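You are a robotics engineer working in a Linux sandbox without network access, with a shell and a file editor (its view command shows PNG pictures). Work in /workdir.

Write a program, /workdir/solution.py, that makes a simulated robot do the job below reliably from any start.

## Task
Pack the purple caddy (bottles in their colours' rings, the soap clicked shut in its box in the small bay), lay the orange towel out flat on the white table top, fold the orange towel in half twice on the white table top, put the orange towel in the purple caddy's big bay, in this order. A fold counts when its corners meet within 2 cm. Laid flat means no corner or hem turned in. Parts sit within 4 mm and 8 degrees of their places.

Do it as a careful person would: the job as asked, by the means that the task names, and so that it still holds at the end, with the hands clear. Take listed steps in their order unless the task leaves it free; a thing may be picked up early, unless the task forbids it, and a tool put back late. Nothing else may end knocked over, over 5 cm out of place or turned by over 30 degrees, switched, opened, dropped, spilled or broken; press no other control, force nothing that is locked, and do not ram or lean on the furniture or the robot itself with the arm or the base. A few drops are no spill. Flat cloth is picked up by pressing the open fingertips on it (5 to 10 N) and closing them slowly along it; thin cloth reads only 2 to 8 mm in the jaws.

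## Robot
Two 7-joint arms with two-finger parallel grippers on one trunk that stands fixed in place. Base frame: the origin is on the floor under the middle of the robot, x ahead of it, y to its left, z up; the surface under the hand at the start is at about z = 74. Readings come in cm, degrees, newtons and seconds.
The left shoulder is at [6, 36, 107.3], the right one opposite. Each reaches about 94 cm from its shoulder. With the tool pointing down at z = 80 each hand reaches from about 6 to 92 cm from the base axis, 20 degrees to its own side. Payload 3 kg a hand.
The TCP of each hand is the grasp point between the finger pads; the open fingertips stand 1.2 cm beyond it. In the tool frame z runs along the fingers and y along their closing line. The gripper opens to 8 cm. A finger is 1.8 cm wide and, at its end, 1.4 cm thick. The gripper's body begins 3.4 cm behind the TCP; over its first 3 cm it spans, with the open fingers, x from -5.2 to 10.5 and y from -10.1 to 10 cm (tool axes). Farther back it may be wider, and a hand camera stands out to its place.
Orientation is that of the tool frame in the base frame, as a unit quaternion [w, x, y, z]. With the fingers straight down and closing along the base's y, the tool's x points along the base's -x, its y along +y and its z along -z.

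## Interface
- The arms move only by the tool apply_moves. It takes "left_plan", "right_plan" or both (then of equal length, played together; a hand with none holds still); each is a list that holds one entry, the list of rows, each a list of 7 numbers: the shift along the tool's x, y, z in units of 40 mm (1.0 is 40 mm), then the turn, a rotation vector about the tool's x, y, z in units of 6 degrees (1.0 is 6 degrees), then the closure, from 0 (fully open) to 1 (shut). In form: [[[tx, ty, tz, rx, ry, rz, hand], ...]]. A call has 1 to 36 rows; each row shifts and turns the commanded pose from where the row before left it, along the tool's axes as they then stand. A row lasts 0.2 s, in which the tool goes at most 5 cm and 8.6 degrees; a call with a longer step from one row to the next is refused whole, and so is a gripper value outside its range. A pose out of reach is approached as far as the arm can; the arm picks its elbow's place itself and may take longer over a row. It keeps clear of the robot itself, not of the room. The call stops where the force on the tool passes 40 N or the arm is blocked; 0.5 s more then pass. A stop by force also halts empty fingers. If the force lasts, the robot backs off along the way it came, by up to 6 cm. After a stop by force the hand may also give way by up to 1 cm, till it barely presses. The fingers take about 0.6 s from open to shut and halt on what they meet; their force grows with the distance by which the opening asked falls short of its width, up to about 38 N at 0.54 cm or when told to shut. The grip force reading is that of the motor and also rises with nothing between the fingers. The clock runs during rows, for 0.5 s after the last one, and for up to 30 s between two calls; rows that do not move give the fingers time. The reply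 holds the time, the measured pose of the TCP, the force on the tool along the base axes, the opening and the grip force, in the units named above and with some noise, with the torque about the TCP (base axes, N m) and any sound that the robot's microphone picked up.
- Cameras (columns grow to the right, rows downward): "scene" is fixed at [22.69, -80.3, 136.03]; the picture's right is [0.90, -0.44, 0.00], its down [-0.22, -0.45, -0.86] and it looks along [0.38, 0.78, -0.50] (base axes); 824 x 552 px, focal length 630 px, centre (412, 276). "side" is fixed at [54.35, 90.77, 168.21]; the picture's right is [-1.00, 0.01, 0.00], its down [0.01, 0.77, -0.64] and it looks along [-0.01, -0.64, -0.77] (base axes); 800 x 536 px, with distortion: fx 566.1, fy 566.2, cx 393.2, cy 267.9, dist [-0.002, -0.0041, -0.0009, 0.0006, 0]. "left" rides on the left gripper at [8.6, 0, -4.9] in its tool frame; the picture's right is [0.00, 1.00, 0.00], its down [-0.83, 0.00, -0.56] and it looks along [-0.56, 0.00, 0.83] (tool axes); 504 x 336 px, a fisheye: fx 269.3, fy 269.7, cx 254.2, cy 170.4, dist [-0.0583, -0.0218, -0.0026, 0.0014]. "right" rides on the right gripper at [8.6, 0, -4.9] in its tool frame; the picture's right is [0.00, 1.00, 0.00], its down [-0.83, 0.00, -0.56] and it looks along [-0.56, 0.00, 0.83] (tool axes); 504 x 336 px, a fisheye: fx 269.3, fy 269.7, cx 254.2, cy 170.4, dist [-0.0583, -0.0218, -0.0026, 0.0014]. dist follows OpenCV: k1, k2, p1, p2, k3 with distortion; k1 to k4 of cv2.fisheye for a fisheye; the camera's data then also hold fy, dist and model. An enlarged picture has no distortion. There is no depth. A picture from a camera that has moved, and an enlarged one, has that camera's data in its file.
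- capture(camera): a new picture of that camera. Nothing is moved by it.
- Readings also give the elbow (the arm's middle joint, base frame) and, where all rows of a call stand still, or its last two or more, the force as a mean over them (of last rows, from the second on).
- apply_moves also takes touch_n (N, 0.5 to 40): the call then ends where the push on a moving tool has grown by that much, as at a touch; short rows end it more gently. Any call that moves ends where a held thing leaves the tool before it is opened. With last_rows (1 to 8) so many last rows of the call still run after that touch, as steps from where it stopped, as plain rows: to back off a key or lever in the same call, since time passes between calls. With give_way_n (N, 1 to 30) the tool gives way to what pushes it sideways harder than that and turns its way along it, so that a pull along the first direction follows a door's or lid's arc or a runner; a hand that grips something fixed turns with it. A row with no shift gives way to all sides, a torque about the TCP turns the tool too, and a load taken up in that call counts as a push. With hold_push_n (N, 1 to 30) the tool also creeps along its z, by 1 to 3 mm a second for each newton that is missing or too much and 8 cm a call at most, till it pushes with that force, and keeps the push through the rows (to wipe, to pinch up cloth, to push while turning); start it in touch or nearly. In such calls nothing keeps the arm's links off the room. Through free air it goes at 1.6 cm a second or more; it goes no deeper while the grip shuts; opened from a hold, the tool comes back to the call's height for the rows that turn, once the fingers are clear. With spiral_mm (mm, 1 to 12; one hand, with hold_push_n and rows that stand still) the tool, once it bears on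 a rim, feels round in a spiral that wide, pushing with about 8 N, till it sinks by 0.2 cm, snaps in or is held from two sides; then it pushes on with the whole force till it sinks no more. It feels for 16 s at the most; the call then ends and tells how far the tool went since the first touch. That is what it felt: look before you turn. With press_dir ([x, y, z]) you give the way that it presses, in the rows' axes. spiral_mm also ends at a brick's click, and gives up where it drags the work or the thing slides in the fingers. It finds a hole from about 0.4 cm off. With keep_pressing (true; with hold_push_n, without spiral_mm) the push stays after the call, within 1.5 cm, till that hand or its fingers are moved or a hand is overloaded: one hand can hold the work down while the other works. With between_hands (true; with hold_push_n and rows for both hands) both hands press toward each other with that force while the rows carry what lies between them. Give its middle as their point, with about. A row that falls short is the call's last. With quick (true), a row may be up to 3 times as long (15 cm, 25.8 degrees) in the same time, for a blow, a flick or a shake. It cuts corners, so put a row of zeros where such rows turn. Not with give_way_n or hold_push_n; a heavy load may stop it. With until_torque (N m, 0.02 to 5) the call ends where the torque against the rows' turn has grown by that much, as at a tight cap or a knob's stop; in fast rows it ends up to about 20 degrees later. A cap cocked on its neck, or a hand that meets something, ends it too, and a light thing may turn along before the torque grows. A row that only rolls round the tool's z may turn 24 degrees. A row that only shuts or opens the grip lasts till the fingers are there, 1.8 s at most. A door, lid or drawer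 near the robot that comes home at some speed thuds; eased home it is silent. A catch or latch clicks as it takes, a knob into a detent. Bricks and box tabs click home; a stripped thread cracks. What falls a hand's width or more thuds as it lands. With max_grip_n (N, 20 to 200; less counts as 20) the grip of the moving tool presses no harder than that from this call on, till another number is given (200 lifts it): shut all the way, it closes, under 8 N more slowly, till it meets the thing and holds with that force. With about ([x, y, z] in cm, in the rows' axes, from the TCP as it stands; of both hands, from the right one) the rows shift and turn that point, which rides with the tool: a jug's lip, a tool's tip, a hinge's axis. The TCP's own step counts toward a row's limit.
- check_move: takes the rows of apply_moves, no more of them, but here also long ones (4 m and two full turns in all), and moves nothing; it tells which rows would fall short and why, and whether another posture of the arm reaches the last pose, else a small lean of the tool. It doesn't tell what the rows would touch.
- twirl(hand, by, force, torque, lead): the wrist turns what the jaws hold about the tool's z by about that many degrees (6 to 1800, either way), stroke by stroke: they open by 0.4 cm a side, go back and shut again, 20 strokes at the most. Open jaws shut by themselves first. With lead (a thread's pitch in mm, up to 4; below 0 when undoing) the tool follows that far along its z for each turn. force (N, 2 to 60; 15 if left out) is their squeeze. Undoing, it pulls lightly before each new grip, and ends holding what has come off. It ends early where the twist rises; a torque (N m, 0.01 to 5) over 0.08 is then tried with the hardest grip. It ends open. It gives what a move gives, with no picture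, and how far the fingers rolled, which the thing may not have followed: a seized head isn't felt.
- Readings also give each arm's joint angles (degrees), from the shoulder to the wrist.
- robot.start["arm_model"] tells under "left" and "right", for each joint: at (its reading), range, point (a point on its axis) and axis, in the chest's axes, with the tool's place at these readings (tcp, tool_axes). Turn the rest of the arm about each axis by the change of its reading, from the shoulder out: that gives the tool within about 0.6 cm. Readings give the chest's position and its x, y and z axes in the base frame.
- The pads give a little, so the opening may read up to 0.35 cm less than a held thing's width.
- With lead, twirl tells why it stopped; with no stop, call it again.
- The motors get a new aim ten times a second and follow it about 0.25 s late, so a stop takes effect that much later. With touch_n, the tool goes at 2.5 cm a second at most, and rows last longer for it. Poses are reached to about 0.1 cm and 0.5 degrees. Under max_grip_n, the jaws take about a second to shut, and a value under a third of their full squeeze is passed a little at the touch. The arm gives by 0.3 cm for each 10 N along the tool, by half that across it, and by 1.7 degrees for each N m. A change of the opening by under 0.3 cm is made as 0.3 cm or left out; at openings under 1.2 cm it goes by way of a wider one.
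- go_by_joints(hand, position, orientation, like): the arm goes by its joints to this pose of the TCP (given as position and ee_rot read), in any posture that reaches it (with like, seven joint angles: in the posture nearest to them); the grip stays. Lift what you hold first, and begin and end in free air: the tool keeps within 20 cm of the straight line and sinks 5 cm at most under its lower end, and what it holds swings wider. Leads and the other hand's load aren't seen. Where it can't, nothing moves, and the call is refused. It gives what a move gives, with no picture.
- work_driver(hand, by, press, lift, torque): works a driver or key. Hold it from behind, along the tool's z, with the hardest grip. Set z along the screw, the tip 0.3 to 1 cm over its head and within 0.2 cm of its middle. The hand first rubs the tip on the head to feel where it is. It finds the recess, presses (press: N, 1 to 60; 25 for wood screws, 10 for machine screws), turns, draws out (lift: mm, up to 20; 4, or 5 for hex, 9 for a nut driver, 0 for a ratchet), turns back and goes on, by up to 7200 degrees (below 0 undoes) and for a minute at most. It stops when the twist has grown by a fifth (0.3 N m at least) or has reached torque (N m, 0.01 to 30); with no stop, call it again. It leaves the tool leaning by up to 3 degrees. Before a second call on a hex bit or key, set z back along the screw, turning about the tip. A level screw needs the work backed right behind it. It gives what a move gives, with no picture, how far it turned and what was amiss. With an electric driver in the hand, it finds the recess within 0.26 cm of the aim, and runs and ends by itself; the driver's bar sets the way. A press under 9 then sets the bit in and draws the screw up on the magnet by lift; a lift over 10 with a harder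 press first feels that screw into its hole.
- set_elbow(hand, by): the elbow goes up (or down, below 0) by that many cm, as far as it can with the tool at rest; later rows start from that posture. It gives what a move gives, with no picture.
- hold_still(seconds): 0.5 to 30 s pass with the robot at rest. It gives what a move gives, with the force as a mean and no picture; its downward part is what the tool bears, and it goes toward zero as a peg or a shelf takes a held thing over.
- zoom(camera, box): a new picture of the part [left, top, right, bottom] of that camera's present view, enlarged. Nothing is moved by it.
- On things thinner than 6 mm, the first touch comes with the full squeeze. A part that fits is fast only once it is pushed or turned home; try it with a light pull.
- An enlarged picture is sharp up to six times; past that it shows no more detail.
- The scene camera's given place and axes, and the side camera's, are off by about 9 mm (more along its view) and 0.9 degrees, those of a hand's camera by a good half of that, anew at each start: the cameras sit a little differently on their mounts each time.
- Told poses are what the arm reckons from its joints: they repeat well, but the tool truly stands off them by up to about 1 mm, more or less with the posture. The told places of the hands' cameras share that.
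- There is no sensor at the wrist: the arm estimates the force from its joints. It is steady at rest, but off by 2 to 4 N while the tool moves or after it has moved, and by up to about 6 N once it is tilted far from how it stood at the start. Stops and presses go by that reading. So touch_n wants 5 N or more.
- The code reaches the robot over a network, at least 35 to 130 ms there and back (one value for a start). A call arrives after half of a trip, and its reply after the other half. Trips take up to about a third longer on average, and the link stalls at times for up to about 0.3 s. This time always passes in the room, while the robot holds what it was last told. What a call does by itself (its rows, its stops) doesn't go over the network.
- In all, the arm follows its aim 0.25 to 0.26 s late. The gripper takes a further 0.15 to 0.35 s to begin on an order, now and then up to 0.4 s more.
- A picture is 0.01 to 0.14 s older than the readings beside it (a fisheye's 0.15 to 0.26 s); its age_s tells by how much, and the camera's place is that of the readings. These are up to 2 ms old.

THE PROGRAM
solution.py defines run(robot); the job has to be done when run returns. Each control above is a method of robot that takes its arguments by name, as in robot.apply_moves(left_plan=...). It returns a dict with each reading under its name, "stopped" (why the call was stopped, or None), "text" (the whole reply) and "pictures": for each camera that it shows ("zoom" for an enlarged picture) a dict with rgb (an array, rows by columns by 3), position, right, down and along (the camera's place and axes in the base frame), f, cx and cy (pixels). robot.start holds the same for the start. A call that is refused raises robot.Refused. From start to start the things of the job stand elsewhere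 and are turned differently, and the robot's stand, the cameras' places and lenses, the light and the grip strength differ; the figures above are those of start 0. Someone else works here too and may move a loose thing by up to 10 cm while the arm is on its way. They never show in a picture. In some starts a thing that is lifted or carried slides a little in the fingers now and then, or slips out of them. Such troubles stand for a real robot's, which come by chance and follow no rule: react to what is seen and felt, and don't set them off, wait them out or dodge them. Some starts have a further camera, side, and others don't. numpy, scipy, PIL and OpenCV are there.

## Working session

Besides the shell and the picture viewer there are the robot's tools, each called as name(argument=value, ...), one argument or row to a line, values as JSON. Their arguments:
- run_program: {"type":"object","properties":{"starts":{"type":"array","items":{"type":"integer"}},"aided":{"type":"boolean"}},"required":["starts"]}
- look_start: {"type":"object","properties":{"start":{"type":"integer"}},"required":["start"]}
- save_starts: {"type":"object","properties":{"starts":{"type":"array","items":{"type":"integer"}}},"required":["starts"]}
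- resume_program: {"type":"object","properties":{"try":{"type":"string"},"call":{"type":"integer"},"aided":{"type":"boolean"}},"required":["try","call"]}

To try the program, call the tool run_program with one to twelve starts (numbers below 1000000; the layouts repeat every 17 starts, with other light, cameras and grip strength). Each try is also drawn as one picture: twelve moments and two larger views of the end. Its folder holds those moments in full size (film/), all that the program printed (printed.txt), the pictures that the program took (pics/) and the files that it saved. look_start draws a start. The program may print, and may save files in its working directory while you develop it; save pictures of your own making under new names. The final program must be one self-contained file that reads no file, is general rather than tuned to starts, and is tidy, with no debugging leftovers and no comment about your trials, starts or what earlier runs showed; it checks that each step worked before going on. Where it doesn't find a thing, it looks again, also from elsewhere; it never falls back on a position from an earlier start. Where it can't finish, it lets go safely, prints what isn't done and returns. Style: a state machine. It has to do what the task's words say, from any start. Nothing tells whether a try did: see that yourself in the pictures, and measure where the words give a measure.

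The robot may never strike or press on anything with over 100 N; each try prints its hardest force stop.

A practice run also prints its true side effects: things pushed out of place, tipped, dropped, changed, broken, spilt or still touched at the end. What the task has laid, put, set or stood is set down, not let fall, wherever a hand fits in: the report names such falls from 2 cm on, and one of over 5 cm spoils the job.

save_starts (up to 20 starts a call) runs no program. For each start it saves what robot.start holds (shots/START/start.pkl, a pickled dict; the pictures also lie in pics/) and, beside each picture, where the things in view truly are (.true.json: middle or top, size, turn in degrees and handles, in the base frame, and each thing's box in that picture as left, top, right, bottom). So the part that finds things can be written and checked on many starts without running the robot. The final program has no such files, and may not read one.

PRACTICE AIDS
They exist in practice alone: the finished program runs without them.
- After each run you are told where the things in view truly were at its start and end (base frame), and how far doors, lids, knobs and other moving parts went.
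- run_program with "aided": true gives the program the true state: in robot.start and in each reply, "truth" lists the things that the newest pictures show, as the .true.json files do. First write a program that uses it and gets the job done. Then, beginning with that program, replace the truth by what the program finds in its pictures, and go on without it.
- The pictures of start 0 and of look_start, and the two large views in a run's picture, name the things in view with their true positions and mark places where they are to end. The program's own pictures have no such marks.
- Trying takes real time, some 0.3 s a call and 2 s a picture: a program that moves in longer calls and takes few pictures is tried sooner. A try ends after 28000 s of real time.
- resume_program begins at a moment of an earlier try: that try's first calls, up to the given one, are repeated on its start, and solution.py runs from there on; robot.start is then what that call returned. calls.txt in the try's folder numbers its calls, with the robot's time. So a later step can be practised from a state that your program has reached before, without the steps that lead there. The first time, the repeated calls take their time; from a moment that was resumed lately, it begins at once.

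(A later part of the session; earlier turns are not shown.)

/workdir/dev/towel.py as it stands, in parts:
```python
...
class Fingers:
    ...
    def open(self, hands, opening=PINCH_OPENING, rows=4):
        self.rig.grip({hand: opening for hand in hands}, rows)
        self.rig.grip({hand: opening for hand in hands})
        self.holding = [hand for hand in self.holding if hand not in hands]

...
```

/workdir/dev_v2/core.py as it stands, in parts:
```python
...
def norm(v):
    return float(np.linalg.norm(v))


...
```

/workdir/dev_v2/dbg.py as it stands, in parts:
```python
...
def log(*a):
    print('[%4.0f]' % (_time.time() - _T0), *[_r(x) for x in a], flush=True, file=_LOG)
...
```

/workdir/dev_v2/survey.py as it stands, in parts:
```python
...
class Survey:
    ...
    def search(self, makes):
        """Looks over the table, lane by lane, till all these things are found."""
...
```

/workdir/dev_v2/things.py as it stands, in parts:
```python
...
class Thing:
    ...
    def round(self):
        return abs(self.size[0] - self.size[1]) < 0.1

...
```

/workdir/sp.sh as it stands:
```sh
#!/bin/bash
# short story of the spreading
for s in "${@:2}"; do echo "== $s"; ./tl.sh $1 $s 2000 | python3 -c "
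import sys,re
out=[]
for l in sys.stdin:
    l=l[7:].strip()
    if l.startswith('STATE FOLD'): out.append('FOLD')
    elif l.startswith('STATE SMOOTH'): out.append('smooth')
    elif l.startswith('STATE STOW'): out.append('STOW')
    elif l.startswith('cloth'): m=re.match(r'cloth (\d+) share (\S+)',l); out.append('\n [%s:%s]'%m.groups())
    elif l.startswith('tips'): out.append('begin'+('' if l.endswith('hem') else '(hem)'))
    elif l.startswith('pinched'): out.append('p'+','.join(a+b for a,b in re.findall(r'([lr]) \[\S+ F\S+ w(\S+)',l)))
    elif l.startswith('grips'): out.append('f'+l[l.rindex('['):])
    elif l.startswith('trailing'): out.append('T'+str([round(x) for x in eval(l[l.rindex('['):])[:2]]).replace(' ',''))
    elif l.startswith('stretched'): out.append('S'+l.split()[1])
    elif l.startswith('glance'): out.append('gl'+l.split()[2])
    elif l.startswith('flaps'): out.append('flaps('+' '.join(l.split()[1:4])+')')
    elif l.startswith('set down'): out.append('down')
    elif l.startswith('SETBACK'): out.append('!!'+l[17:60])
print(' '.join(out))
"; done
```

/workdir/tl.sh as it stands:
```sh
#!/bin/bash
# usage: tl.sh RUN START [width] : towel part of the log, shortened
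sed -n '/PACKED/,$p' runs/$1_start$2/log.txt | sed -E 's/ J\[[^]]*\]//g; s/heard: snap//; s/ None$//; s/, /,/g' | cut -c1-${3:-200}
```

run_program(
  starts=[63,64,65,66,67,68,69,70,71,72,73,76],
  aided=true,
)

```text
start 63: the program ran to its end; ended at 1013 s after 473 calls; force stops 0; side effects: none; picture: runs/071_start63/film.png
truly, at the start (base frame, cm): soap box middle [55.0, 32.8, 75.8], turned -12.0 degrees; soap bar middle [74.1, 29.1, 75.7], turned -34.0 degrees; shampoo bottle middle [45.6, 34.2, 79.5], turned -95.0 degrees; rinse bottle middle [47.4, 21.9, 79.5], turned -108.0 degrees; soap box lid middle [59.0, 24.0, 75.3], turned -169.0 degrees; orange towel middle [59.9, -3.5, 76.6], its own corners [[59.6, 9.9, 75.1], [61.3, -3.1, 74.3], [64.9, -17.7, 74.3], [52.3, -1.7, 76.3]], 23% lying open; white table top top [73.5, -2.5, 74.0], turned -90.0 degrees; purple caddy's big bay top [66.4, -35.0, 74.5], turned -90.0 degrees; bath caddy middle [63.0, -35.0, 76.9], turned -90.0 degrees
truly, at the end (base frame, cm): soap box middle [46.6, -28.8, 76.3], turned -90.0 degrees; soap bar middle [46.7, -28.9, 77.4], turned -89.0 degrees; shampoo bottle middle [46.5, -36.8, 80.0], turned -134.0 degrees; rinse bottle middle [46.6, -43.1, 80.0], turned -171.0 degrees; soap box lid middle [46.6, -28.8, 79.0], turned 90.0 degrees; orange towel middle [65.9, -32.6, 76.2], its own corners [[57.4, -24.5, 75.2], [55.8, -25.2, 74.8], [59.1, -24.7, 74.8], [59.6, -32.1, 74.8]], 24% lying open; white table top top [73.5, -2.5, 74.0], turned -90.0 degrees; purple caddy's big bay top [66.4, -35.0, 74.5], turned -90.0 degrees; bath caddy middle [63.0, -35.0, 76.9], turned -90.0 degrees
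truly, parts that move: floor fan vanes turns from 0 (shut) to 180 (open) degrees: 0 at the start, 0 to 0 on the way, 0 at the end
The job is done.

start 64: the program ran to its end; ended at 936 s after 447 calls; force stops 0; side effects: none; picture: runs/071_start64/film.png
truly, at the start (base frame, cm): soap box middle [60.3, 29.3, 75.8], turned 27.0 degrees; soap bar middle [72.9, 17.4, 75.7], turned -144.0 degrees; shampoo bottle middle [40.0, 30.7, 79.5], turned -102.0 degrees; rinse bottle middle [44.7, 22.3, 79.5], turned 45.0 degrees; soap box lid middle [54.5, 16.1, 75.3], turned 132.0 degrees; orange towel middle [58.6, -9.2, 76.5], its own corners [[49.3, -1.8, 74.8], [59.6, -7.9, 74.3], [71.0, -18.1, 74.3], [52.6, -3.4, 80.4]], 22% lying open; white table top top [68.5, -7.5, 74.0], turned -90.0 degrees; purple caddy's big bay top [61.4, -40.0, 74.5], turned -90.0 degrees; bath caddy middle [58.0, -40.0, 76.9], turned -90.0 degrees; floor fan vanes middle [68.8, 61.9, 99.0], turned to 0.0 degrees (shut 0.0, open 180.0)
truly, at the end (base frame, cm): soap box middle [41.5, -33.8, 76.3], turned -90.0 degrees; soap bar middle [41.4, -33.7, 77.4], turned -90.0 degrees; shampoo bottle middle [41.5, -42.0, 80.0], turned 178.0 degrees; rinse bottle middle [41.5, -48.1, 80.0], turned -23.0 degrees; soap box lid middle [41.5, -33.8, 78.9], turned 90.0 degrees; orange towel middle [61.1, -37.6, 76.3], its own corners [[51.5, -31.1, 75.8], [53.2, -29.9, 76.1], [52.7, -31.1, 74.8], [51.5, -31.4, 75.2]], 22% lying open; white table top top [68.5, -7.5, 74.0], turned -90.0 degrees; purple caddy's big bay top [61.4, -40.0, 74.5], turned -90.0 degrees; floor fan vanes middle [68.8, 61.9, 99.0], turned to 0.0 degrees (shut 0.0, open 180.0); bath caddy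 middle [58.0, -40.0, 76.9], turned -90.0 degrees
truly, parts that move: floor fan vanes turns from 0 (shut) to 180 (open) degrees: 0 at the start, 0 to 0 on the way, 0 at the end
The job is done.

start 65: the program ran to its end; ended at 918 s after 453 calls; force stops 0; side effects: none; picture: runs/071_start65/film.png
truly, at the start (base frame, cm): soap box middle [44.3, 39.3, 75.8], turned 15.0 degrees; soap bar middle [66.6, 24.2, 75.7], turned 148.0 degrees; shampoo bottle middle [34.3, 39.0, 79.5], turned 176.0 degrees; rinse bottle middle [39.4, 26.3, 79.5], turned -3.0 degrees; soap box lid middle [55.6, 29.5, 75.3], turned 165.0 degrees; orange towel middle [60.9, 5.6, 76.5], its own corners [[53.9, 16.6, 75.0], [61.7, 6.2, 74.4], [70.8, -6.1, 74.3], [56.6, 12.6, 78.8]], 23% lying open; white table top top [63.5, 2.5, 74.0], turned -90.0 degrees; purple caddy's big bay top [56.4, -30.0, 74.5], turned -90.0 degrees; bath caddy middle [53.0, -30.0, 76.9], turned -90.0 degrees; floor fan vanes middle [63.8, 71.9, 99.0], turned to 0.0 degrees (shut 0.0, open 180.0)
truly, at the end (base frame, cm): soap box middle [36.7, -23.9, 76.3], turned -90.0 degrees; soap bar middle [36.6, -23.7, 77.4], turned 91.0 degrees; shampoo bottle middle [36.7, -31.8, 80.0], turned -173.0 degrees; rinse bottle middle [36.5, -37.8, 80.0], turned -22.0 degrees; soap box lid middle [36.7, -23.9, 78.9], turned 90.0 degrees; orange towel middle [56.6, -27.8, 76.3], its own corners [[45.6, -21.9, 75.8], [47.1, -20.9, 76.5], [48.0, -21.8, 74.8], [46.2, -21.9, 75.2]], 23% lying open; white table top top [63.5, 2.5, 74.0], turned -90.0 degrees; purple caddy's big bay top [56.3, -29.9, 74.5], turned -90.0 degrees; floor fan vanes middle [63.8, 71.9, 99.0], turned to 0.0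 degrees (shut 0.0, open 180.0); bath caddy middle [53.0, -29.9, 76.9], turned -90.0 degrees
truly, parts that move: floor fan vanes turns from 0 (shut) to 180 (open) degrees: 0 at the start, 0 to 0 on the way, 0 at the end
PUT_LID_ON: the lid is not where it was
SPREAD: the right hand has no hold of the towel
The job is done.

start 66: the program ran to its end; ended at 1841 s after 848 calls; force stops 0; side effects: none; picture: runs/071_start66/film.png
truly, at the start (base frame, cm): soap box middle [51.3, 28.7, 75.8], turned -12.0 degrees; soap bar middle [67.0, 23.4, 75.7], turned 162.0 degrees; shampoo bottle middle [27.6, 28.4, 79.5], turned 68.0 degrees; rinse bottle middle [29.6, 18.4, 79.5], turned -133.0 degrees; soap box lid middle [57.6, 16.2, 75.3], turned -97.0 degrees; orange towel middle [46.7, -7.3, 76.3], its own corners [[46.5, 5.0, 75.7], [47.6, -6.4, 74.3], [49.7, -22.5, 75.0], [46.2, 2.1, 77.8]], 25% lying open; white table top top [58.5, -7.5, 74.0], turned -90.0 degrees; purple caddy's big bay top [51.4, -40.0, 74.5], turned -90.0 degrees; bath caddy middle [48.0, -40.0, 76.9], turned -90.0 degrees
truly, at the end (base frame, cm): soap box middle [31.9, -33.9, 76.3], turned 90.0 degrees; soap bar middle [32.0, -34.3, 77.4], turned -90.0 degrees; shampoo bottle middle [31.6, -41.7, 80.0], turned 83.0 degrees; rinse bottle middle [31.8, -48.0, 80.0], turned -156.0 degrees; soap box lid middle [31.9, -33.9, 78.9], turned 90.0 degrees; orange towel middle [49.4, -2.1, 75.2], its own corners [[43.5, -13.9, 74.9], [43.4, -13.6, 74.4], [42.7, -9.9, 75.8], [43.8, -13.9, 76.0]], 28% lying open; white table top top [58.5, -7.5, 74.0], turned -90.0 degrees; purple caddy's big bay top [51.4, -40.0, 74.5], turned -90.0 degrees; bath caddy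 middle [48.0, -40.0, 76.9], turned -90.0 degrees
truly, parts that move: floor fan vanes turns from 0 (shut) to 180 (open) degrees: 0 at the start, 0 to 0 on the way, 0 at the end
SPREAD: the left hand has no hold of the towel
Not done: putting it in the big bay.

start 67: the program ran to its end; ended at 1215 s after 604 calls; force stops 0; side effects: none; picture: runs/071_start67/film.png
truly, at the start (base frame, cm): soap box middle [52.9, 22.0, 75.8], turned 5.0 degrees; soap bar middle [67.2, 22.0, 75.7], turned 78.0 degrees; shampoo bottle middle [33.8, 31.6, 79.5], turned 27.0 degrees; rinse bottle middle [70.8, 32.1, 79.5], turned 55.0 degrees; soap box lid middle [41.2, 21.2, 75.3], turned -60.0 degrees; orange towel middle [47.7, -5.3, 76.5], its own corners [[39.4, 3.6, 75.8], [48.6, -4.2, 74.3], [58.6, -15.8, 74.3], [42.7, 1.5, 79.5]], 22% lying open; white table top top [63.5, -2.5, 74.0], turned -90.0 degrees; purple caddy's big bay top [56.4, -35.0, 74.5], turned -90.0 degrees; bath caddy middle [53.0, -35.0, 76.9], turned -90.0 degrees; floor fan vanes middle [63.8, 66.9, 99.0], turned to 0.0 degrees (shut 0.0, open 180.0)
truly, at the end (base frame, cm): soap box middle [36.6, -28.6, 76.3], turned 90.0 degrees; soap bar middle [36.5, -28.6, 77.4], turned -90.0 degrees; shampoo bottle middle [36.7, -36.9, 80.0], turned 18.0 degrees; rinse bottle middle [36.6, -43.1, 80.0], turned -55.0 degrees; soap box lid middle [36.6, -28.6, 79.0], turned 90.0 degrees; orange towel middle [56.3, -32.6, 76.3], its own corners [[46.8, -25.9, 74.8], [51.1, -27.4, 74.8], [48.4, -25.5, 76.0], [47.5, -25.5, 74.8]], 23% lying open; white table top top [63.5, -2.5, 74.0], turned -90.0 degrees; purple caddy's big bay top [56.4, -35.0, 74.5], turned -90.0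 degrees; floor fan vanes middle [63.8, 66.9, 99.0], turned to 0.0 degrees (shut 0.0, open 180.0); bath caddy middle [53.0, -35.0, 76.9], turned -90.0 degrees
truly, parts that move: floor fan vanes turns from 0 (shut) to 180 (open) degrees: 0 at the start, 0 to 0 on the way, 0 at the end
The job is done.

start 68: the program ran to its end; ended at 792 s after 387 calls; force stops 0; side effects: none; picture: runs/071_start68/film.png
truly, at the start (base frame, cm): soap box middle [48.9, 44.8, 75.8], turned 101.0 degrees; soap bar middle [59.1, 49.7, 75.7], turned 12.0 degrees; shampoo bottle middle [39.5, 53.9, 79.5], turned -143.0 degrees; rinse bottle middle [40.3, 32.2, 79.5], turned 154.0 degrees; soap box lid middle [60.2, 36.6, 75.3], turned 179.0 degrees; orange towel middle [62.9, 10.8, 76.5], its own corners [[58.4, 23.5, 75.6], [63.6, 11.7, 74.3], [70.8, -1.9, 74.3], [59.1, 18.1, 79.2]], 24% lying open; white table top top [68.5, 12.5, 74.0], turned -90.0 degrees; purple caddy's big bay top [61.4, -20.0, 74.5], turned -90.0 degrees; bath caddy middle [58.0, -20.0, 76.9], turned -90.0 degrees
truly, at the end (base frame, cm): soap box middle [41.7, -13.8, 76.3], turned 90.0 degrees; soap bar middle [41.7, -13.6, 77.4], turned -90.0 degrees; shampoo bottle middle [41.8, -21.8, 80.0], turned 37.0 degrees; rinse bottle middle [41.7, -27.9, 80.0], turned 94.0 degrees; soap box lid middle [41.7, -13.8, 78.9], turned 90.0 degrees; orange towel middle [61.4, -17.9, 76.2], its own corners [[51.2, -12.0, 76.0], [53.2, -10.4, 76.4], [51.3, -12.2, 74.8], [51.4, -12.4, 75.4]], 24% lying open; white table top top [68.5, 12.5, 74.0], turned -90.0 degrees; purple caddy's big bay top [61.5, -20.0, 74.5], turned -90.0 degrees; bath caddy middle [58.1, -20.0, 76.9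], turned -90.0 degrees; floor fan vanes middle [68.8, 81.8, 99.0], turned to 0.0 degrees (shut 0.0, open 180.0)
truly, parts that move: floor fan vanes turns from 0 (shut) to 180 (open) degrees: 0 at the start, 0 to 0 on the way, 0 at the end
The job is done.

start 69: the program ran to its end; ended at 1985 s after 912 calls; force stops 0; side effects: none; picture: runs/071_start69/film.png
truly, at the start (base frame, cm): soap box middle [63.3, 25.2, 75.8], turned 122.0 degrees; soap bar middle [78.9, 27.1, 75.7], turned 25.0 degrees; shampoo bottle middle [42.2, 25.0, 79.5], turned 119.0 degrees; rinse bottle middle [53.8, 26.6, 79.5], turned -72.0 degrees; soap box lid middle [44.3, 13.5, 75.3], turned 47.0 degrees; orange towel middle [59.1, -8.5, 76.2], its own corners [[54.5, 3.9, 74.4], [60.7, -8.2, 74.3], [68.2, -21.5, 74.4], [54.5, -0.7, 77.3]], 26% lying open; white table top top [68.5, -7.5, 74.0], turned -90.0 degrees; purple caddy's big bay top [61.4, -40.0, 74.5], turned -90.0 degrees; bath caddy middle [58.0, -40.0, 76.9], turned -90.0 degrees; floor fan vanes middle [68.8, 61.8, 99.0], turned to 0.0 degrees (shut 0.0, open 180.0)
truly, at the end (base frame, cm): soap box middle [41.5, -33.9, 76.3], turned 90.0 degrees; soap bar middle [41.5, -33.6, 77.4], turned -89.0 degrees; shampoo bottle middle [41.5, -41.9, 80.0], turned 58.0 degrees; rinse bottle middle [41.5, -48.2, 80.0], turned -110.0 degrees; soap box lid middle [41.5, -33.9, 78.9], turned 90.0 degrees; orange towel middle [45.4, 2.0, 75.0], its own corners [[42.6, 14.7, 74.3], [41.4, 8.8, 74.3], [60.0, -18.8, 74.6], [46.8, -6.9, 74.2]], 48% lying open; white table top top [68.5, -7.5, 74.0], turned -90.0 degrees; purple caddy's big bay top [61.4, -40.0, 74.5], turned -90.0 degrees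; bath caddy middle [58.0, -40.0, 76.9], turned -90.0 degrees; floor fan vanes middle [68.8, 61.8, 99.0], turned to 0.0 degrees (shut 0.0, open 180.0)
truly, parts that move: floor fan vanes turns from 0 (shut) to 180 (open) degrees: 0 at the start, 0 to 0 on the way, 0 at the end
SPREAD: the left hand did not get to [73.8 27.5 98.5]: stopped in row 3 (right hand): the held thing left the tool; the commanded pose is now the measured one
Not done: laying the towel flat, folding it twice, putting it in the big bay.

start 70: the program ran to its end; ended at 879 s after 406 calls; force stops 0; side effects: none; picture: runs/071_start70/film.png
truly, at the start (base frame, cm): soap box middle [51.4, 34.9, 75.8], turned -12.0 degrees; soap bar middle [73.1, 25.6, 75.7], turned -133.0 degrees; shampoo bottle middle [43.6, 25.5, 79.5], turned 110.0 degrees; rinse bottle middle [31.4, 27.0, 79.5], turned 14.0 degrees; soap box lid middle [62.9, 23.7, 75.3], turned -96.0 degrees; orange towel middle [56.9, 0.7, 76.5], its own corners [[52.0, 12.7, 74.8], [57.7, 1.5, 74.3], [64.4, -11.9, 74.3], [52.9, 8.1, 78.4]], 23% lying open; white table top top [63.5, -2.5, 74.0], turned -90.0 degrees; purple caddy's big bay top [56.4, -35.0, 74.5], turned -90.0 degrees; bath caddy middle [53.0, -35.0, 76.9], turned -90.0 degrees; floor fan vanes middle [63.8, 66.8, 99.0], turned to 0.0 degrees (shut 0.0, open 180.0)
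truly, at the end (base frame, cm): soap box middle [36.6, -28.7, 76.3], turned -89.0 degrees; soap bar middle [36.6, -28.7, 77.4], turned -90.0 degrees; shampoo bottle middle [36.4, -36.8, 80.0], turned 15.0 degrees; rinse bottle middle [36.7, -43.1, 80.0], turned -23.0 degrees; soap box lid middle [36.6, -28.7, 79.0], turned -89.0 degrees; orange towel middle [55.9, -33.0, 76.4], its own corners [[45.6, -27.1, 75.0], [45.7, -26.4, 75.3], [48.8, -26.3, 75.0], [46.6, -27.2, 74.8]], 23% lying open; white table top top [63.5, -2.5, 74.0], turned -90.0 degrees; purple caddy's big bay top [56.4, -35.0, 74.5], turned -90.0 degrees; floor fan vanes middle [63.8, 66.8, 99.0], turned to 0.0 degrees (shut 0.0, open 180.0); bath caddy middle [53.0, -35.0, 76.9], turned -90.0 degrees
truly, parts that move: floor fan vanes turns from 0 (shut) to 180 (open) degrees: 0 at the start, 0 to 0 on the way, 0 at the end
SPREAD: the right hand has no hold of the towel
The job is done.

start 71: the program ran to its end; ended at 972 s after 456 calls; force stops 0; side effects: none; picture: runs/071_start71/film.png
truly, at the start (base frame, cm): soap box middle [73.4, 23.1, 75.8], turned -35.0 degrees; soap bar middle [58.6, 8.7, 75.7], turned -72.0 degrees; shampoo bottle middle [54.7, 26.7, 79.5], turned -95.0 degrees; rinse bottle middle [56.0, 16.6, 79.5], turned 175.0 degrees; soap box lid middle [85.7, 10.8, 75.3], turned 31.0 degrees; orange towel middle [78.3, -13.0, 76.5], its own corners [[72.3, -1.7, 76.2], [79.3, -12.3, 74.3], [87.0, -24.9, 74.3], [73.7, -5.2, 78.3]], 23% lying open; white table top top [83.5, -12.5, 74.0], turned -90.0 degrees; purple caddy's big bay top [76.4, -45.0, 74.5], turned -90.0 degrees; bath caddy middle [73.0, -45.0, 76.9], turned -90.0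 degrees
truly, at the end (base frame, cm): soap box middle [56.5, -38.8, 76.3], turned 90.0 degrees; soap bar middle [56.5, -39.0, 77.4], turned 90.0 degrees; shampoo bottle middle [56.6, -46.9, 80.0], turned -164.0 degrees; rinse bottle middle [56.6, -53.0, 80.0], turned 108.0 degrees; soap box lid middle [56.5, -38.8, 78.9], turned -90.0 degrees; orange towel middle [76.4, -43.0, 75.9], its own corners [[65.8, -36.4, 74.8], [69.9, -36.6, 74.8], [67.4, -35.9, 76.3], [66.3, -35.7, 74.9]], 25% lying open; white table top top [83.5, -12.5, 74.0], turned -90.0 degrees; purple caddy's big bay top [76.4, -45.0, 74.5], turned -90.0 degrees; bath caddy middle [73.0, -45.0, 76.9], turned -90.0 degrees
truly, parts that move: floor fan vanes turns from 0 (shut) to 180 (open) degrees: 0 at the start, 0 to 0 on the way, 0 at the end
PUT_LID_ON: the jaws read 0.0 cm, not 5.7, round the lid
The job is done.

start 72: the program ran to its end; ended at 835 s after 397 calls; force stops 0; side effects: none; picture: runs/071_start72/film.png
truly, at the start (base frame, cm): soap box middle [52.9, 30.5, 75.8], turned -3.0 degrees; soap bar middle [49.6, 18.1, 75.7], turned 48.0 degrees; shampoo bottle middle [42.7, 28.8, 79.5], turned -7.0 degrees; rinse bottle middle [40.2, 13.9, 79.5], turned -143.0 degrees; soap box lid middle [69.7, 23.2, 75.3], turned 7.0 degrees; orange towel middle [60.4, -3.1, 76.7], its own corners [[58.3, 9.2, 74.8], [62.1, -1.6, 74.3], [66.6, -15.4, 74.4], [55.4, -2.2, 74.3]], 22% lying open; white table top top [68.5, -7.5, 74.0], turned -90.0 degrees; purple caddy's big bay top [61.4, -40.0, 74.5], turned -90.0 degrees; bath caddy middle [58.0, -40.0, 76.9], turned -90.0 degrees; floor fan vanes middle [68.8, 61.9, 99.0], turned to 0.0 degrees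 (shut 0.0, open 180.0)
truly, at the end (base frame, cm): soap box middle [41.5, -33.9, 76.3], turned -90.0 degrees; soap bar middle [41.5, -33.9, 77.4], turned 90.0 degrees; shampoo bottle middle [41.4, -41.8, 80.0], turned -70.0 degrees; rinse bottle middle [41.4, -48.0, 80.0], turned 147.0 degrees; soap box lid middle [41.5, -33.9, 78.9], turned -90.0 degrees; orange towel middle [60.7, -38.0, 76.0], its own corners [[50.1, -31.1, 74.8], [53.6, -31.7, 74.8], [52.5, -30.9, 76.9], [51.7, -30.8, 75.3]], 24% lying open; white table top top [68.5, -7.5, 74.0], turned -90.0 degrees; purple caddy's big bay top [61.3, -40.0, 74.5], turned -90.0 degrees; floor fan vanes middle [68.8, 61.9, 99.0], turned to 0.0 degrees (shut 0.0, open 180.0); bath caddy middle [57.9, -40.0, 76.9], turned -90.0 degrees
truly, parts that move: floor fan vanes turns from 0 (shut) to 180 (open) degrees: 0 at the start, 0 to 0 on the way, 0 at the end
The job is done.

start 73: the program ran to its end; ended at 1612 s after 717 calls; force stops 4, the hardest at 51 N; side effects: none; picture: runs/071_start73/film.png
truly, at the start (base frame, cm): soap box middle [69.3, 21.7, 75.8], turned 90.0 degrees; soap bar middle [61.0, 14.1, 75.7], turned -91.0 degrees; shampoo bottle middle [41.7, 6.3, 79.5], turned -10.0 degrees; rinse bottle middle [38.8, 29.7, 79.5], turned -16.0 degrees; soap box lid middle [51.7, 22.7, 75.3], turned 36.0 degrees; orange towel middle [60.8, -7.5, 76.6], its own corners [[51.1, 0.3, 75.5], [61.6, -6.1, 74.3], [72.2, -17.5, 74.3], [54.9, -2.5, 78.8]], 21% lying open; white table top top [68.5, -7.5, 74.0], turned -90.0 degrees; purple caddy's big bay top [61.4, -40.0, 74.5], turned -90.0 degrees; bath caddy middle [58.0, -40.0, 76.9], turned -90.0 degrees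; floor fan vanes middle [68.8, 61.8, 99.0], turned to 0.0 degrees (shut 0.0, open 180.0)
truly, at the end (base frame, cm): soap box middle [57.6, 21.6, 75.8], turned 90.0 degrees; soap bar middle [57.4, 21.7, 76.9], turned -91.0 degrees; shampoo bottle middle [41.5, -41.9, 80.0], turned -44.0 degrees; rinse bottle middle [41.4, -48.0, 80.0], turned -146.0 degrees; soap box lid middle [57.6, 21.6, 78.4], turned 90.0 degrees; orange towel middle [60.8, -7.5, 76.6], its own corners [[51.1, 0.3, 75.5], [61.6, -6.1, 74.3], [72.2, -17.5, 74.3], [54.9, -2.5, 78.8]], 21% lying open; white table top top [68.5, -7.5, 74.0], turned -90.0 degrees; purple caddy's big bay top [61.4, -39.9, 74.5], turned -90.0 degrees; bath caddy middle [58.0, -39.9, 76.9], turned -90.0 degrees
truly, parts that move: floor fan vanes turns from 0 (shut) to 180 (open) degrees: 0 at the start, 0 to 0 on the way, 0 at the end
PUT_LID_ON: the lid does not go down on the box
PUT_LID_ON: there was no room to move the lid
REVIEW_TABLE: the soap box is not to be seen on the table
REVIEW_TABLE: the soap box is not to be seen on the table
PUT_LID_ON: the right hand did not get to [ 43.4 -48.1  85.7]: stopped in row 4 (right hand): the force on the tool passed its limit at 43 N (the readings are from after the stop); the commanded pose is now the measured one
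PUT_LID_ON: there was no room to move the lid
PUT_LID_ON: the right hand did not get to [ 43.1 -48.2  86. ]: stopped in row 4 (right hand): the force on the tool passed its limit at 40 N (the readings are from after the stop); the commanded pose is now the measured one
PUT_LID_ON: the right hand did not get to [ 43.1 -48.1  85.8]: stopped in row 2 (right hand): the force on the tool passed its limit at 51 N (the readings are from after the stop); the commanded pose is now the measured one
REVIEW_TABLE: the soap box is not to be seen on the table
REVIEW_TABLE: the soap box is not to be seen on the table
REVIEW_TABLE: the soap box is not to be seen on the table
PUT_LID_ON: the right hand did not get to [ 43.  -48.1  85.7]: stopped in row 4 (right hand): the force on the tool passed its limit at 43 N (the readings are from after the stop); the commanded pose is now the measured one
REVIEW_TABLE: the soap box is not to be seen on the table
Not done: packing the caddy, laying the towel flat, folding it twice, putting it in the big bay.

start 76: the program ran to its end; ended at 821 s after 392 calls; force stops 0; side effects: none; picture: runs/071_start76/film.png
truly, at the start (base frame, cm): soap box middle [47.4, 31.8, 75.8], turned -179.0 degrees; soap bar middle [65.4, 31.4, 75.7], turned 62.0 degrees; shampoo bottle middle [41.7, 23.7, 79.5], turned -35.0 degrees; rinse bottle middle [74.3, 21.0, 79.5], turned -52.0 degrees; soap box lid middle [59.7, 20.2, 75.3], turned 133.0 degrees; orange towel middle [57.5, -3.5, 76.6], its own corners [[57.6, 9.9, 74.8], [58.8, -2.9, 74.3], [61.7, -17.4, 74.5], [50.7, -0.8, 74.3]], 23% lying open; white table top top [73.5, -2.5, 74.0], turned -90.0 degrees; purple caddy's big bay top [66.4, -35.0, 74.5], turned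 -90.0 degrees; bath caddy middle [63.0, -35.0, 76.9], turned -90.0 degrees; floor fan vanes middle [73.8, 66.8, 99.0], turned to 0.0 degrees (shut 0.0, open 180.0)
truly, at the end (base frame, cm): soap box middle [46.6, -28.8, 76.3], turned 90.0 degrees; soap bar middle [46.5, -28.7, 77.4], turned 92.0 degrees; shampoo bottle middle [46.8, -36.9, 80.0], turned -101.0 degrees; rinse bottle middle [46.6, -43.0, 80.0], turned -127.0 degrees; soap box lid middle [46.6, -28.8, 78.9], turned 90.0 degrees; orange towel middle [66.3, -33.4, 75.9], its own corners [[55.5, -26.9, 75.9], [56.2, -26.5, 76.4], [56.4, -27.4, 74.8], [55.9, -27.5, 75.3]], 26% lying open; white table top top [73.5, -2.5, 74.0], turned -90.0 degrees; purple caddy's big bay top [66.4, -35.0, 74.5], turned -90.0 degrees; bath caddy middle [63.0, -35.0, 76.9], turned -90.0 degrees
truly, parts that move: floor fan vanes turns from 0 (shut) to 180 (open) degrees: 0 at the start, 0 to 0 on the way, 0 at the end
The job is done.
```

```bash
cd /workdir; cat > fq.py <<'E'
import sys,re,numpy as np,itertools
def spread(c): 
    c=np.array(c); return max(np.linalg.norm(a[:2]-b[:2]) for a,b in itertools.combinations(c,2)), max(np.linalg.norm(a-b) for a,b in itertools.combinations(c,2))
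for s in sys.argv[2:]:
    print('==',s); state=None; seen=False
    for l in open(f'runs/{sys.argv[1]}_start{s}/log.txt'):
        l=l[7:].strip()
        if l.startswith('STATE'):
            if l.split()[1]!='JUDGE_TOWEL': state=l.split()[1]
            seen=False
        if state in('FOLD','STOW') and l.startswith('pinched'): print('   ',state,'jaws',re.findall(r' w(\S+)',l),end='')
        if state=='FOLD' and l.startswith('cloth') and not seen and 'TRUE' in l:
            m=re.search(r'share (\S+).*sides (\[.*?\]).*TRUE \[.*?(\[\[.*\]\])\]',l)
            if not m: print(l); continue
            seen=True; c=np.array(eval(m[3]))
            if float(m[1])>0.38:
                o=c[np.argsort(c[:,1])]; r,lf=o[:2],o[2:]
                d=[p[np.argmax(p[:,2])]-p[np.argmin(p[:,2])] for p in (lf,r)]
                print(' strip',m[2],'top-bottom L',np.round(d[0],1),'%.1f'%np.linalg.norm(d[0]),'R',np.round(d[1],1),'%.1f'%np.linalg.norm(d[1]))
            else:
                o=c[np.argsort(c[:,2])]
                print(' packet',m[2],'%.2f %.2f'%spread(c),np.round(o[1:]-o[0],1).tolist())
        if l.startswith('TRUE stowed'):
            c=np.array(eval(re.search(r'(\[\[.*\]\])',l)[1])); o=c[np.argsort(c[:,2])]
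            print(' stowed %.2f %.2f'%spread(c),np.round(o[1:]-o[0],1).tolist())
        if l.startswith('stowed'): print(' ',l[l.index(']]')+2:],end='')
E
python3 fq.py 071 63 64 65 66 67 68 69 70 71 72 76
```

```text
== 63
    FOLD jaws ['0.49', '1.19'] strip [13.2, 45.61, 13.45, 45.6] top-bottom L [ 0.  -1.1  0.8] 1.4 R [-0.2 -0.6  1.1] 1.3
    FOLD jaws ['1.35'] packet [14.1, 23.01, 13.78, 22.83] 2.60 2.69 [[-0.1, -0.5, 0.5], [0.7, -2.5, 0.7], [0.5, -1.3, 1.7]]
    STOW jaws ['1.88']   [19.6, 13.77] 0.22 stowed 7.91 7.92 [[3.3, 0.5, 0.0], [3.8, -6.9, 0.0], [1.6, 0.7, 0.4]]
== 64
    FOLD jaws ['1.18', '1.26'] strip [13.4, 45.79, 13.61, 45.6] top-bottom L [-0.7 -1.5  1. ] 1.9 R [ 0.  -0.7  1.5] 1.7
    FOLD jaws ['0.78'] packet [13.42, 20.35, 13.68, 20.5] 1.53 2.06 [[-0.2, -0.5, 0.6], [0.2, -0.5, 1.2], [0.1, 1.0, 1.8]]
    STOW jaws ['1.7']   [19.44, 13.58] 0.2 stowed 2.27 2.44 [[-1.2, -0.3, 0.4], [-1.2, 0.0, 1.0], [0.5, 1.2, 1.3]]
== 65
    FOLD jaws ['1.19', '1.32'] strip [13.38, 46.25, 13.45, 46.05] top-bottom L [-0.3 -1.5  1.4] 2.1 R [-0.1 -1.   1.7] 2.0
    FOLD jaws ['0.96'] packet [13.72, 23.6, 13.6, 23.37] 1.60 1.94 [[-0.3, -0.9, 0.6], [0.1, -1.6, 1.1], [0.2, 0.0, 1.8]]
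    STOW jaws ['1.91']   [19.21, 14.18] 0.21 stowed 2.40 2.60 [[-1.8, -0.1, 0.4], [-2.4, -0.1, 1.0], [-0.9, 0.9, 1.7]]
== 66
    FOLD jaws ['1.2', '0.65'] strip [13.4, 46.62, 13.7, 46.16] top-bottom L [-0.1 -1.7  1.5] 2.3 R [-0.5 -0.5  0.5] 0.9
    FOLD jaws ['0.85'] packet [13.8, 22.51, 13.61, 23.21] 1.24 1.81 [[-0.4, -0.4, 0.6], [0.2, -1.1, 1.1], [-0.1, 0.1, 1.8]]
    FOLD jaws ['1.2', '1.27'] strip [13.21, 46.03, 13.6, 46.39] top-bottom L [-0.7 -1.4  1.3] 2.0 R [ 0.1 -0.8  1.3] 1.5
    FOLD jaws ['0.82'] packet [13.81, 23.23, 13.8, 23.42] 1.26 2.23 [[-0.1, -0.8, 0.6], [-0.7, -1.0, 1.1], [-0.3, 0.2, 2.2]]
    FOLD jaws ['1.27', '1.23'] strip [13.21, 46.0, 13.81, 46.41] top-bottom L [-1.1 -1.3  0.9] 1.9 R [ 0.2 -0.7  1.1] 1.3
    FOLD jaws ['0.8']== 67
    FOLD jaws ['1.3', '1.22'] strip [13.31, 46.0, 13.4, 46.2] top-bottom L [ 0.  -1.3  1.7] 2.1 R [ 0.  -0.1  0.9] 0.9
    FOLD jaws ['1.16'] packet [13.42, 23.03, 13.8, 23.43] 1.80 2.62 [[0.1, -0.1, 0.6], [0.0, 0.3, 1.2], [0.0, 1.7, 2.0]]
    STOW jaws ['1.95']   [21.0, 13.4] 0.21 stowed 4.55 4.55 [[4.3, -1.5, 0.0], [0.7, 0.4, 0.0], [1.6, 0.4, 1.2]]
== 68
    FOLD jaws ['1.15', '1.27'] strip [13.4, 46.79, 13.42, 46.42] top-bottom L [-0.4 -1.1  1.1] 1.6 R [-0.1 -0.3  1.4] 1.4
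    FOLD jaws ['0.81'] packet [13.78, 22.0, 13.8, 20.01] 2.00 2.66 [[-0.1, -0.1, 0.8], [0.2, -0.5, 1.8], [0.1, 1.5, 2.2]]
    STOW jaws ['1.68']   [19.2, 15.42] 0.21 stowed 2.69 3.07 [[0.1, -0.2, 0.6], [-0.1, 0.2, 1.2], [1.9, 1.8, 1.6]]
== 69
    FOLD jaws ['0.5', '1.26'] strip [13.31, 46.78, 13.65, 46.34] top-bottom L [-0.4 -1.2  1.5] 2.0 R [ 0.2 -0.9  1.4] 1.7
    FOLD jaws ['0.8'] packet [13.73, 21.96, 14.02, 23.45] 1.17 2.30 [[0.1, -0.9, 0.6], [-0.4, -1.1, 1.1], [0.0, -0.1, 2.3]]
    FOLD jaws ['1.28', '1.22'] strip [13.21, 46.81, 13.8, 46.4] top-bottom L [-0.6 -1.2  0.6] 1.5 R [ 0.2 -0.5  1.1] 1.2
    FOLD jaws ['0.78'] packet [13.83, 22.11, 13.96, 23.32] 1.34 1.67 [[0.1, -0.5, 0.5], [-0.6, -1.2, 1.0], [-0.2, -0.2, 1.6]]
    FOLD jaws ['1.32', '0.62'] strip [13.57, 46.0, 13.8, 46.28] top-bottom L [-0.7 -1.2  0.8] 1.6 R [-0.5 -0.4  0.5] 0.8
    FOLD jaws ['1.34'] packet [13.6, 23.6, 13.81, 24.01] 4.40 4.52 [[-0.4, -0.4, 0.6], [0.0, 1.5, 1.4], [-0.6, 4.0, 1.6]]
== 70
    FOLD jaws ['0.47', '1.22'] strip [13.29, 46.38, 13.76, 46.4] top-bottom L [-0.6 -0.9  0.5] 1.2 R [ 0.3 -0.6  0.9] 1.1
    FOLD jaws ['0.83'] packet [14.01, 21.4, 14.2, 22.2] 1.80 2.23 [[0.2, -0.6, 0.5], [0.1, -1.8, 1.0], [0.4, -1.5, 1.6]]
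    STOW jaws ['1.8']   [19.2, 14.05] 0.22 stowed 3.30 3.30 [[-1.0, 0.1, 0.2], [2.2, 0.9, 0.2], [-0.9, 0.8, 0.5]]
== 71
    FOLD jaws ['1.03', '0.45'] strip [13.43, 46.03, 13.68, 46.42] top-bottom L [-1.  -1.6  1.5] 2.4 R [ 0.1 -0.7  0.7] 1.0
    FOLD jaws ['0.72'] packet [13.56, 23.13, 13.83, 23.41] 1.33 1.97 [[0.1, -0.6, 0.6], [-0.1, -0.3, 1.1], [0.4, 0.7, 1.8]]
    STOW jaws ['1.81']   [21.39, 13.99] 0.22 stowed 4.10 4.10 [[4.1, -0.2, 0.0], [0.5, 0.7, 0.1], [1.6, 0.5, 1.5]]
== 72
    FOLD jaws ['1.4', '1.33'] strip [13.56, 46.21, 13.76, 46.58] top-bottom L [-0.7 -1.8  1.9] 2.7 R [ 0.1 -0.9  0.6] 1.1
    FOLD jaws ['1.46'] packet [13.57, 23.18, 14.1, 23.75] 2.69 2.99 [[0.1, -0.9, 0.5], [0.0, 1.2, 1.1], [0.8, 1.7, 1.8]]
    STOW jaws ['2.05']   [21.38, 14.14] 0.23 stowed 3.55 3.55 [[3.5, -0.6, 0.0], [1.6, 0.3, 0.5], [2.4, 0.2, 2.1]]
== 76
    FOLD jaws ['1.06', '0.46'] strip [13.23, 45.78, 13.63, 45.21] top-bottom L [-0.6 -1.6  1.4] 2.2 R [ 0.1 -0.3  1.4] 1.4
    FOLD jaws ['0.87'] packet [13.76, 23.63, 13.9, 23.76] 1.20 1.97 [[0.1, -0.3, 0.6], [0.2, -1.0, 1.1], [1.0, -0.1, 1.7]]
    STOW jaws ['1.82']   [19.4, 14.41] 0.24 stowed 1.04 1.85 [[-0.5, -0.1, 0.5], [-0.9, 0.5, 1.1], [-0.2, 0.9, 1.6]]
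```

```bash
cd /workdir; ./sp.sh 071 63 64 65 66 67 68 69 70 71 72 76 | tr -d '\n' | sed 's/==/\n==/g' | sed -E 's/ \[[0-9]*[13579]:[0-9.]+\] +\[/ [/g' | cut -c1-1500
```

```text
== 63 [2:0.23] begin pr0.59 f[0.27] T[32,25] pl0.53 f[0.28] S47.0 down  [6:0.49] flaps(left 1.0 0.07) pr0.76 f[0.24] down  [8:0.5] flaps(left -1.0 -0.85) T[] down  [10:0.3]  [12:0.3] begin pl1.22 f[0.19] T[17,12] down  [16:0.27] begin pl0.79 f[0.26] T[39,35] pr0.76 f[0.16] S47.0 down  [20:0.51] flaps(right 1.0 -0.75) pl0.82 f[0.26] down  [22:0.56] flaps(right -1.0 -0.68) pl0.43 f[0.28] S40.8 down  [24:0.87]  [25:0.87] smooth  [28:0.98]  [29:0.99] FOLD pl0.49,r1.19  [34:0.49]  [35:0.49] FOLD pl1.35  [38:0.25]  [39:0.25] STOW pr1.88  [41:0.22]
== 64 [2:0.22] begin pr0.41 f[0.2] T[36,26] pl0.48 f[0.27] S47.0 down  [6:0.46] flaps(left 1.0 0.54) pr0.48 f[0.14] down  [8:0.36] flaps(left -1.0 -0.59) T[40,40] pr0.37 f[0.28] S47.0 down  [11:0.59] flaps(right 1.0 0.38) pl0.37 f[0.3] S32.8 T[44] pr0.41 f[0.29] S47.0 down  [15:0.55] flaps(right 1.0 -0.47) pl0.44 f[0.17] down  [17:0.53] flaps(right -1.0 -0.82) pl0.52 f[0.28] S36.1 down  [20:0.89] smooth  [26:1.01] FOLD pl1.18,r1.26  [32:0.5] FOLD pl0.78  [36:0.24] STOW pr1.7  [38:0.2]
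== 65 [2:0.23] begin pr0.4 f[0.18] T[37,27] pl0.53 f[0.27] S47.0 down  [6:0.49] flaps(left 1.0 0.44) pr0.49 f[0.17] down  [8:0.36] flaps(left -1.0 -0.35) T[43,35] pr0.49 f[0.28] S47.0 down  [11:0.56] flaps(right 1.0 0.77) pl0.4 f[0.29] S37.3 down  [14:0.86] begin pr0.0 !!the right hand has no hold of the towel') 6  [16:0.85]  [17:0.86] smooth  [22:1.0]  [23:1.0] FOLD pl1.19,r1.32  [28:0.49]  [29:0.49] FOLD pl0.96  [32:0.25]  [33:0.24] STOW pr1.91  [35:0.21]
== 66 [2:0.25] begin pr0.62 f[0.26] T[31,27] pl0.35 f[0.29] S44.0 T[36,32] pr0.5 f[0.28] S45.6 down  [8:0.61] flaps(right 1.0 0.11) T[41,24] pl0.85 f[0.3] S47.0 down  [11:0.5] flaps(right 1.0 0.36) pl0.38 f[0.29] S36.0 down  [14:0.89] smooth  [20:1.01] FOLD pl1.2,r0.65  [26:0.49] FOLD pl0.85  [30:0.23] begin pl0.7 f[0.21] T[33,29] pr0.38 f[0.31] S39.4 T[32,27] pl0.8 f[0.31] S37.0 T[33,19] pr0.95 f[0.28] S42.6 T[37,35] pl0.5 f[0.27] S47.0 down  [40:0.53] flaps(left 1.0 0.86) pr0.85 f[0.25] down  [42:0.52] flaps(left -1.0 0.34) pr0.42 f[0.29] S36.9 down  [44:0.88]  [45:0.88] smooth  [50:1.0]  [51:1.01] FOLD pl1.2,r1.27  [56:0.49]  [57:0.5] FOLD pl0.82  [60:0.26]  [61:0.23] begin pr0.53 f[0.22] T[37,30] pl0.85 f[0.28] S39.2 T[29,27] pr0.82 f[0.29] S37.5 T[32,26] pl0.05 !!the left hand has no hold of the towel') 14 T[32,25] pl0.45 f[0.28] S36.7 T[32,26] pr0.42 f[0.28] S44.1 T[40,24] pl0.68 f[0.29] S47.0 down  [75:0.61] flaps(right 1.0 0.66) pl0.5 f[0.3] S37.9 down  [78:0.9] smooth  [84:1.03] FOLD pl1.27,r1.23  [90:0.51] FOLD pl0.8
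== 67 [2:0.21] begin pl1.05 f[0.27] T[21,15] down  [6:0.3] begin pl0.5 f[0.26] T[40,36] pr0.51 f[0.28] S47.0 down  [10:0.49] flaps(right 1.0 -0.15) pl1.46 f[0.13] down  [12:0.39] flaps(right -1.0 0.34) T[42,37] pl0.52 f[0.26] S47.0 down  [15:0.56] flaps(left 1.0 -0.55) pr0.44 f[0.3] S35.7 down  [18:0.81] smooth  [24:1.0] smooth  [30:1.01] smooth  [36:1.02] begin(hem) pl0.35,r0.43 f[0.27,0.28] S38.9 down  [40:0.96] smooth  [46:1.01] FOLD pl1.3,r1.22  [52:0.5] FOLD pl1.16  [56:0.25] STOW pr1.95  [58:0.21]
== 68 [2:0.24] begin pl1.13 f[0.25] T[15,12] down  [6:0.28] begin pr0.69 f[0.26] T[34,28] pl0.48 f[0.28] S47.0 down  [10:0.57] flaps(left 1.0 0.77) pr0.85 f[0.28] down  [12:0.56] flaps(left -1.0 0.28) pr0.3 f[0.29] S39.8 down  [14:0.96]  [15:0.95] smooth  [20:1.02]  [21:1.01] FOLD pl1.15,r1.27  [26:0.5]  [27:0.5] FOLD pl0.81  [30:0.23]  [31:0.24] STOW pr1.68  [33:0.21]
== 69 [2:0.25] begin pr0.4 f[0.22] T[40,28] pl0.48 f[0.27] S47.0 down  [6:0.48] flaps(left 1.0 0.47) pr0.4 f[0.1] down  [8:0.44] flaps(left -1.0 -0.16) T[41,40] pr0.88 f[0.34] S47.0 down  [11:0.53] flaps(left 1.0 0.78) pr0.84 f[0.27] down  [13:0.52] flaps(left -1.0 0.62) pr0.4 f[0.28] S38.0 down  [16:0.92] smooth  [22:1.0] FOLD pl0.5,r1.26  [28:0.5] FOLD pl0.8  [32:0.23] begin pl0.84 f[0.14] T[30] pr0.88 f[0.33] S37.7 T[30,25] pl0.86 f[0.28] S37.8 T[38,19] pr0.6 f[0.32] S44.2 T[36,29] pl0.48 f[0.28] S45.8 down  [42:0.59] flaps(left 1.0 0.8) pr0.42 f[0.3] down  [44:0.57] flaps(left -1.0 0.39) pr0.52 f[0.29] S36.6 down  [46:0.81]  [47:0.81] smooth  [52:1.02]  [53:1.0] FOLD pl1.28,r1.22  [58:0.5]  [59:0.5] FOLD pl0.78  [62:0.25]  [63:0.23] begin pr1.1 f[0.22] T[34,31] pl0.8 f[0.35] S37.8 T[32,30] pr0.8 f[0.27] S34.8 T[35,27] pl0.4 f[0.28] S45.2 T[42,26] pr0.38 f[0.27] S47.0 down  [73:0.56] flaps(right 1.0 0.52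) pl0.5 f[0.29] S36.6 down  [76:0.87] smooth  [82:1.02] FOLD pl1.32,r0.62  [88:0.5] FOLD pl1.34  [92:0.27] begin pr0.8 f[0.27] T[36,31] pl0.46 f[0.27] S47.0 down  [96:0.67] flaps(left 1.0 0.72) pr0.28 f[0.31] !!the left hand did not get to [73.8 27.5 98. T[42,40] pr0.48 f[0.29] down
== 70 [2:0.23] begin pr0.47 f[0.2] T[33,24] pl0.5 f[0.28] S47.0 down  [6:0.57] flaps(left 1.0 0.82) pr0.54 f[0.27] down  [8:0.51] flaps(left -1.0 0.5) pr0.0 !!the right hand has no hold of the towel') 4 T[44,15] pr0.72 f[0.26] S47.0 down  [12:0.57] flaps(left 1.0 0.73) pr0.65 f[0.22] down  [14:0.57] flaps(left -1.0 0.49) pr0.43 f[0.29] S37.4 down  [16:0.89]  [17:0.89] smooth  [22:1.02]  [23:1.01] FOLD pl0.47,r1.22  [28:0.5]  [29:0.5] FOLD pl0.83  [32:0.25]  [33:0.25] STOW pr1.8  [35:0.22]
== 71 [2:0.24] begin pr1.48 f[0.16] T[15,11] down  [6:0.28] begin pl0.68 f[0.28] T[19,17] down  [10:0.31] begin pr0.49 f[0.29] T[41,38] pl0.46 f[0.28] S47.0 down  [14:0.6] flaps(left 1.0 -0.8) pr0.34 f[0.29] S36.9 down  [16:0.89]  [17:0.89] smooth  [22:1.0]  [23:1.01] FOLD pl1.03,r0.45  [28:0.5]  [29:0.5] FOLD pl0.72  [32:0.25]  [33:0.24] STOW pr1.81  [35:0.22]
== 72 [2:0.22] begin pl1.18 f[0.31] T[26,12] down  [6:0.34] begin pl0.62 f[0.27] T[41,24] pr0.81 f[0.29] S47.0 down  [10:0.58] flaps(left 1.0 -0.6) pr0.62 f[0.29] S37.3 down  [12:0.85]  [13:0.87] smooth  [18:0.98]  [19:0.99] smooth  [24:1.0]  [25:1.01] FOLD pl1.4,r1.33  [30:0.5]  [31:0.5] FOLD pl1.46  [34:0.25]  [35:0.26] STOW pr2.05  [37:0.23]
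== 76 [2:0.23] begin pr0.72 f[0.26] T[31,30] pl0.49 f[0.29] S47.0 down  [6:0.51] flaps(left 1.0 0.49) pr0.61 f[0.28] down  [8:0.44] flaps(left -1.0 -0.49) T[39,17] pr0.49 f[0.27] S47.0 down  [11:0.58] flaps(right 1.0 0.58) pl0.42 f[0.29] S36.1 down  [14:0.83] smooth  [20:1.0] FOLD pl1.06,r0.46  [26:0.49] FOLD pl0.87  [30:0.24] STOW pr1.82  [32:0.24]
```

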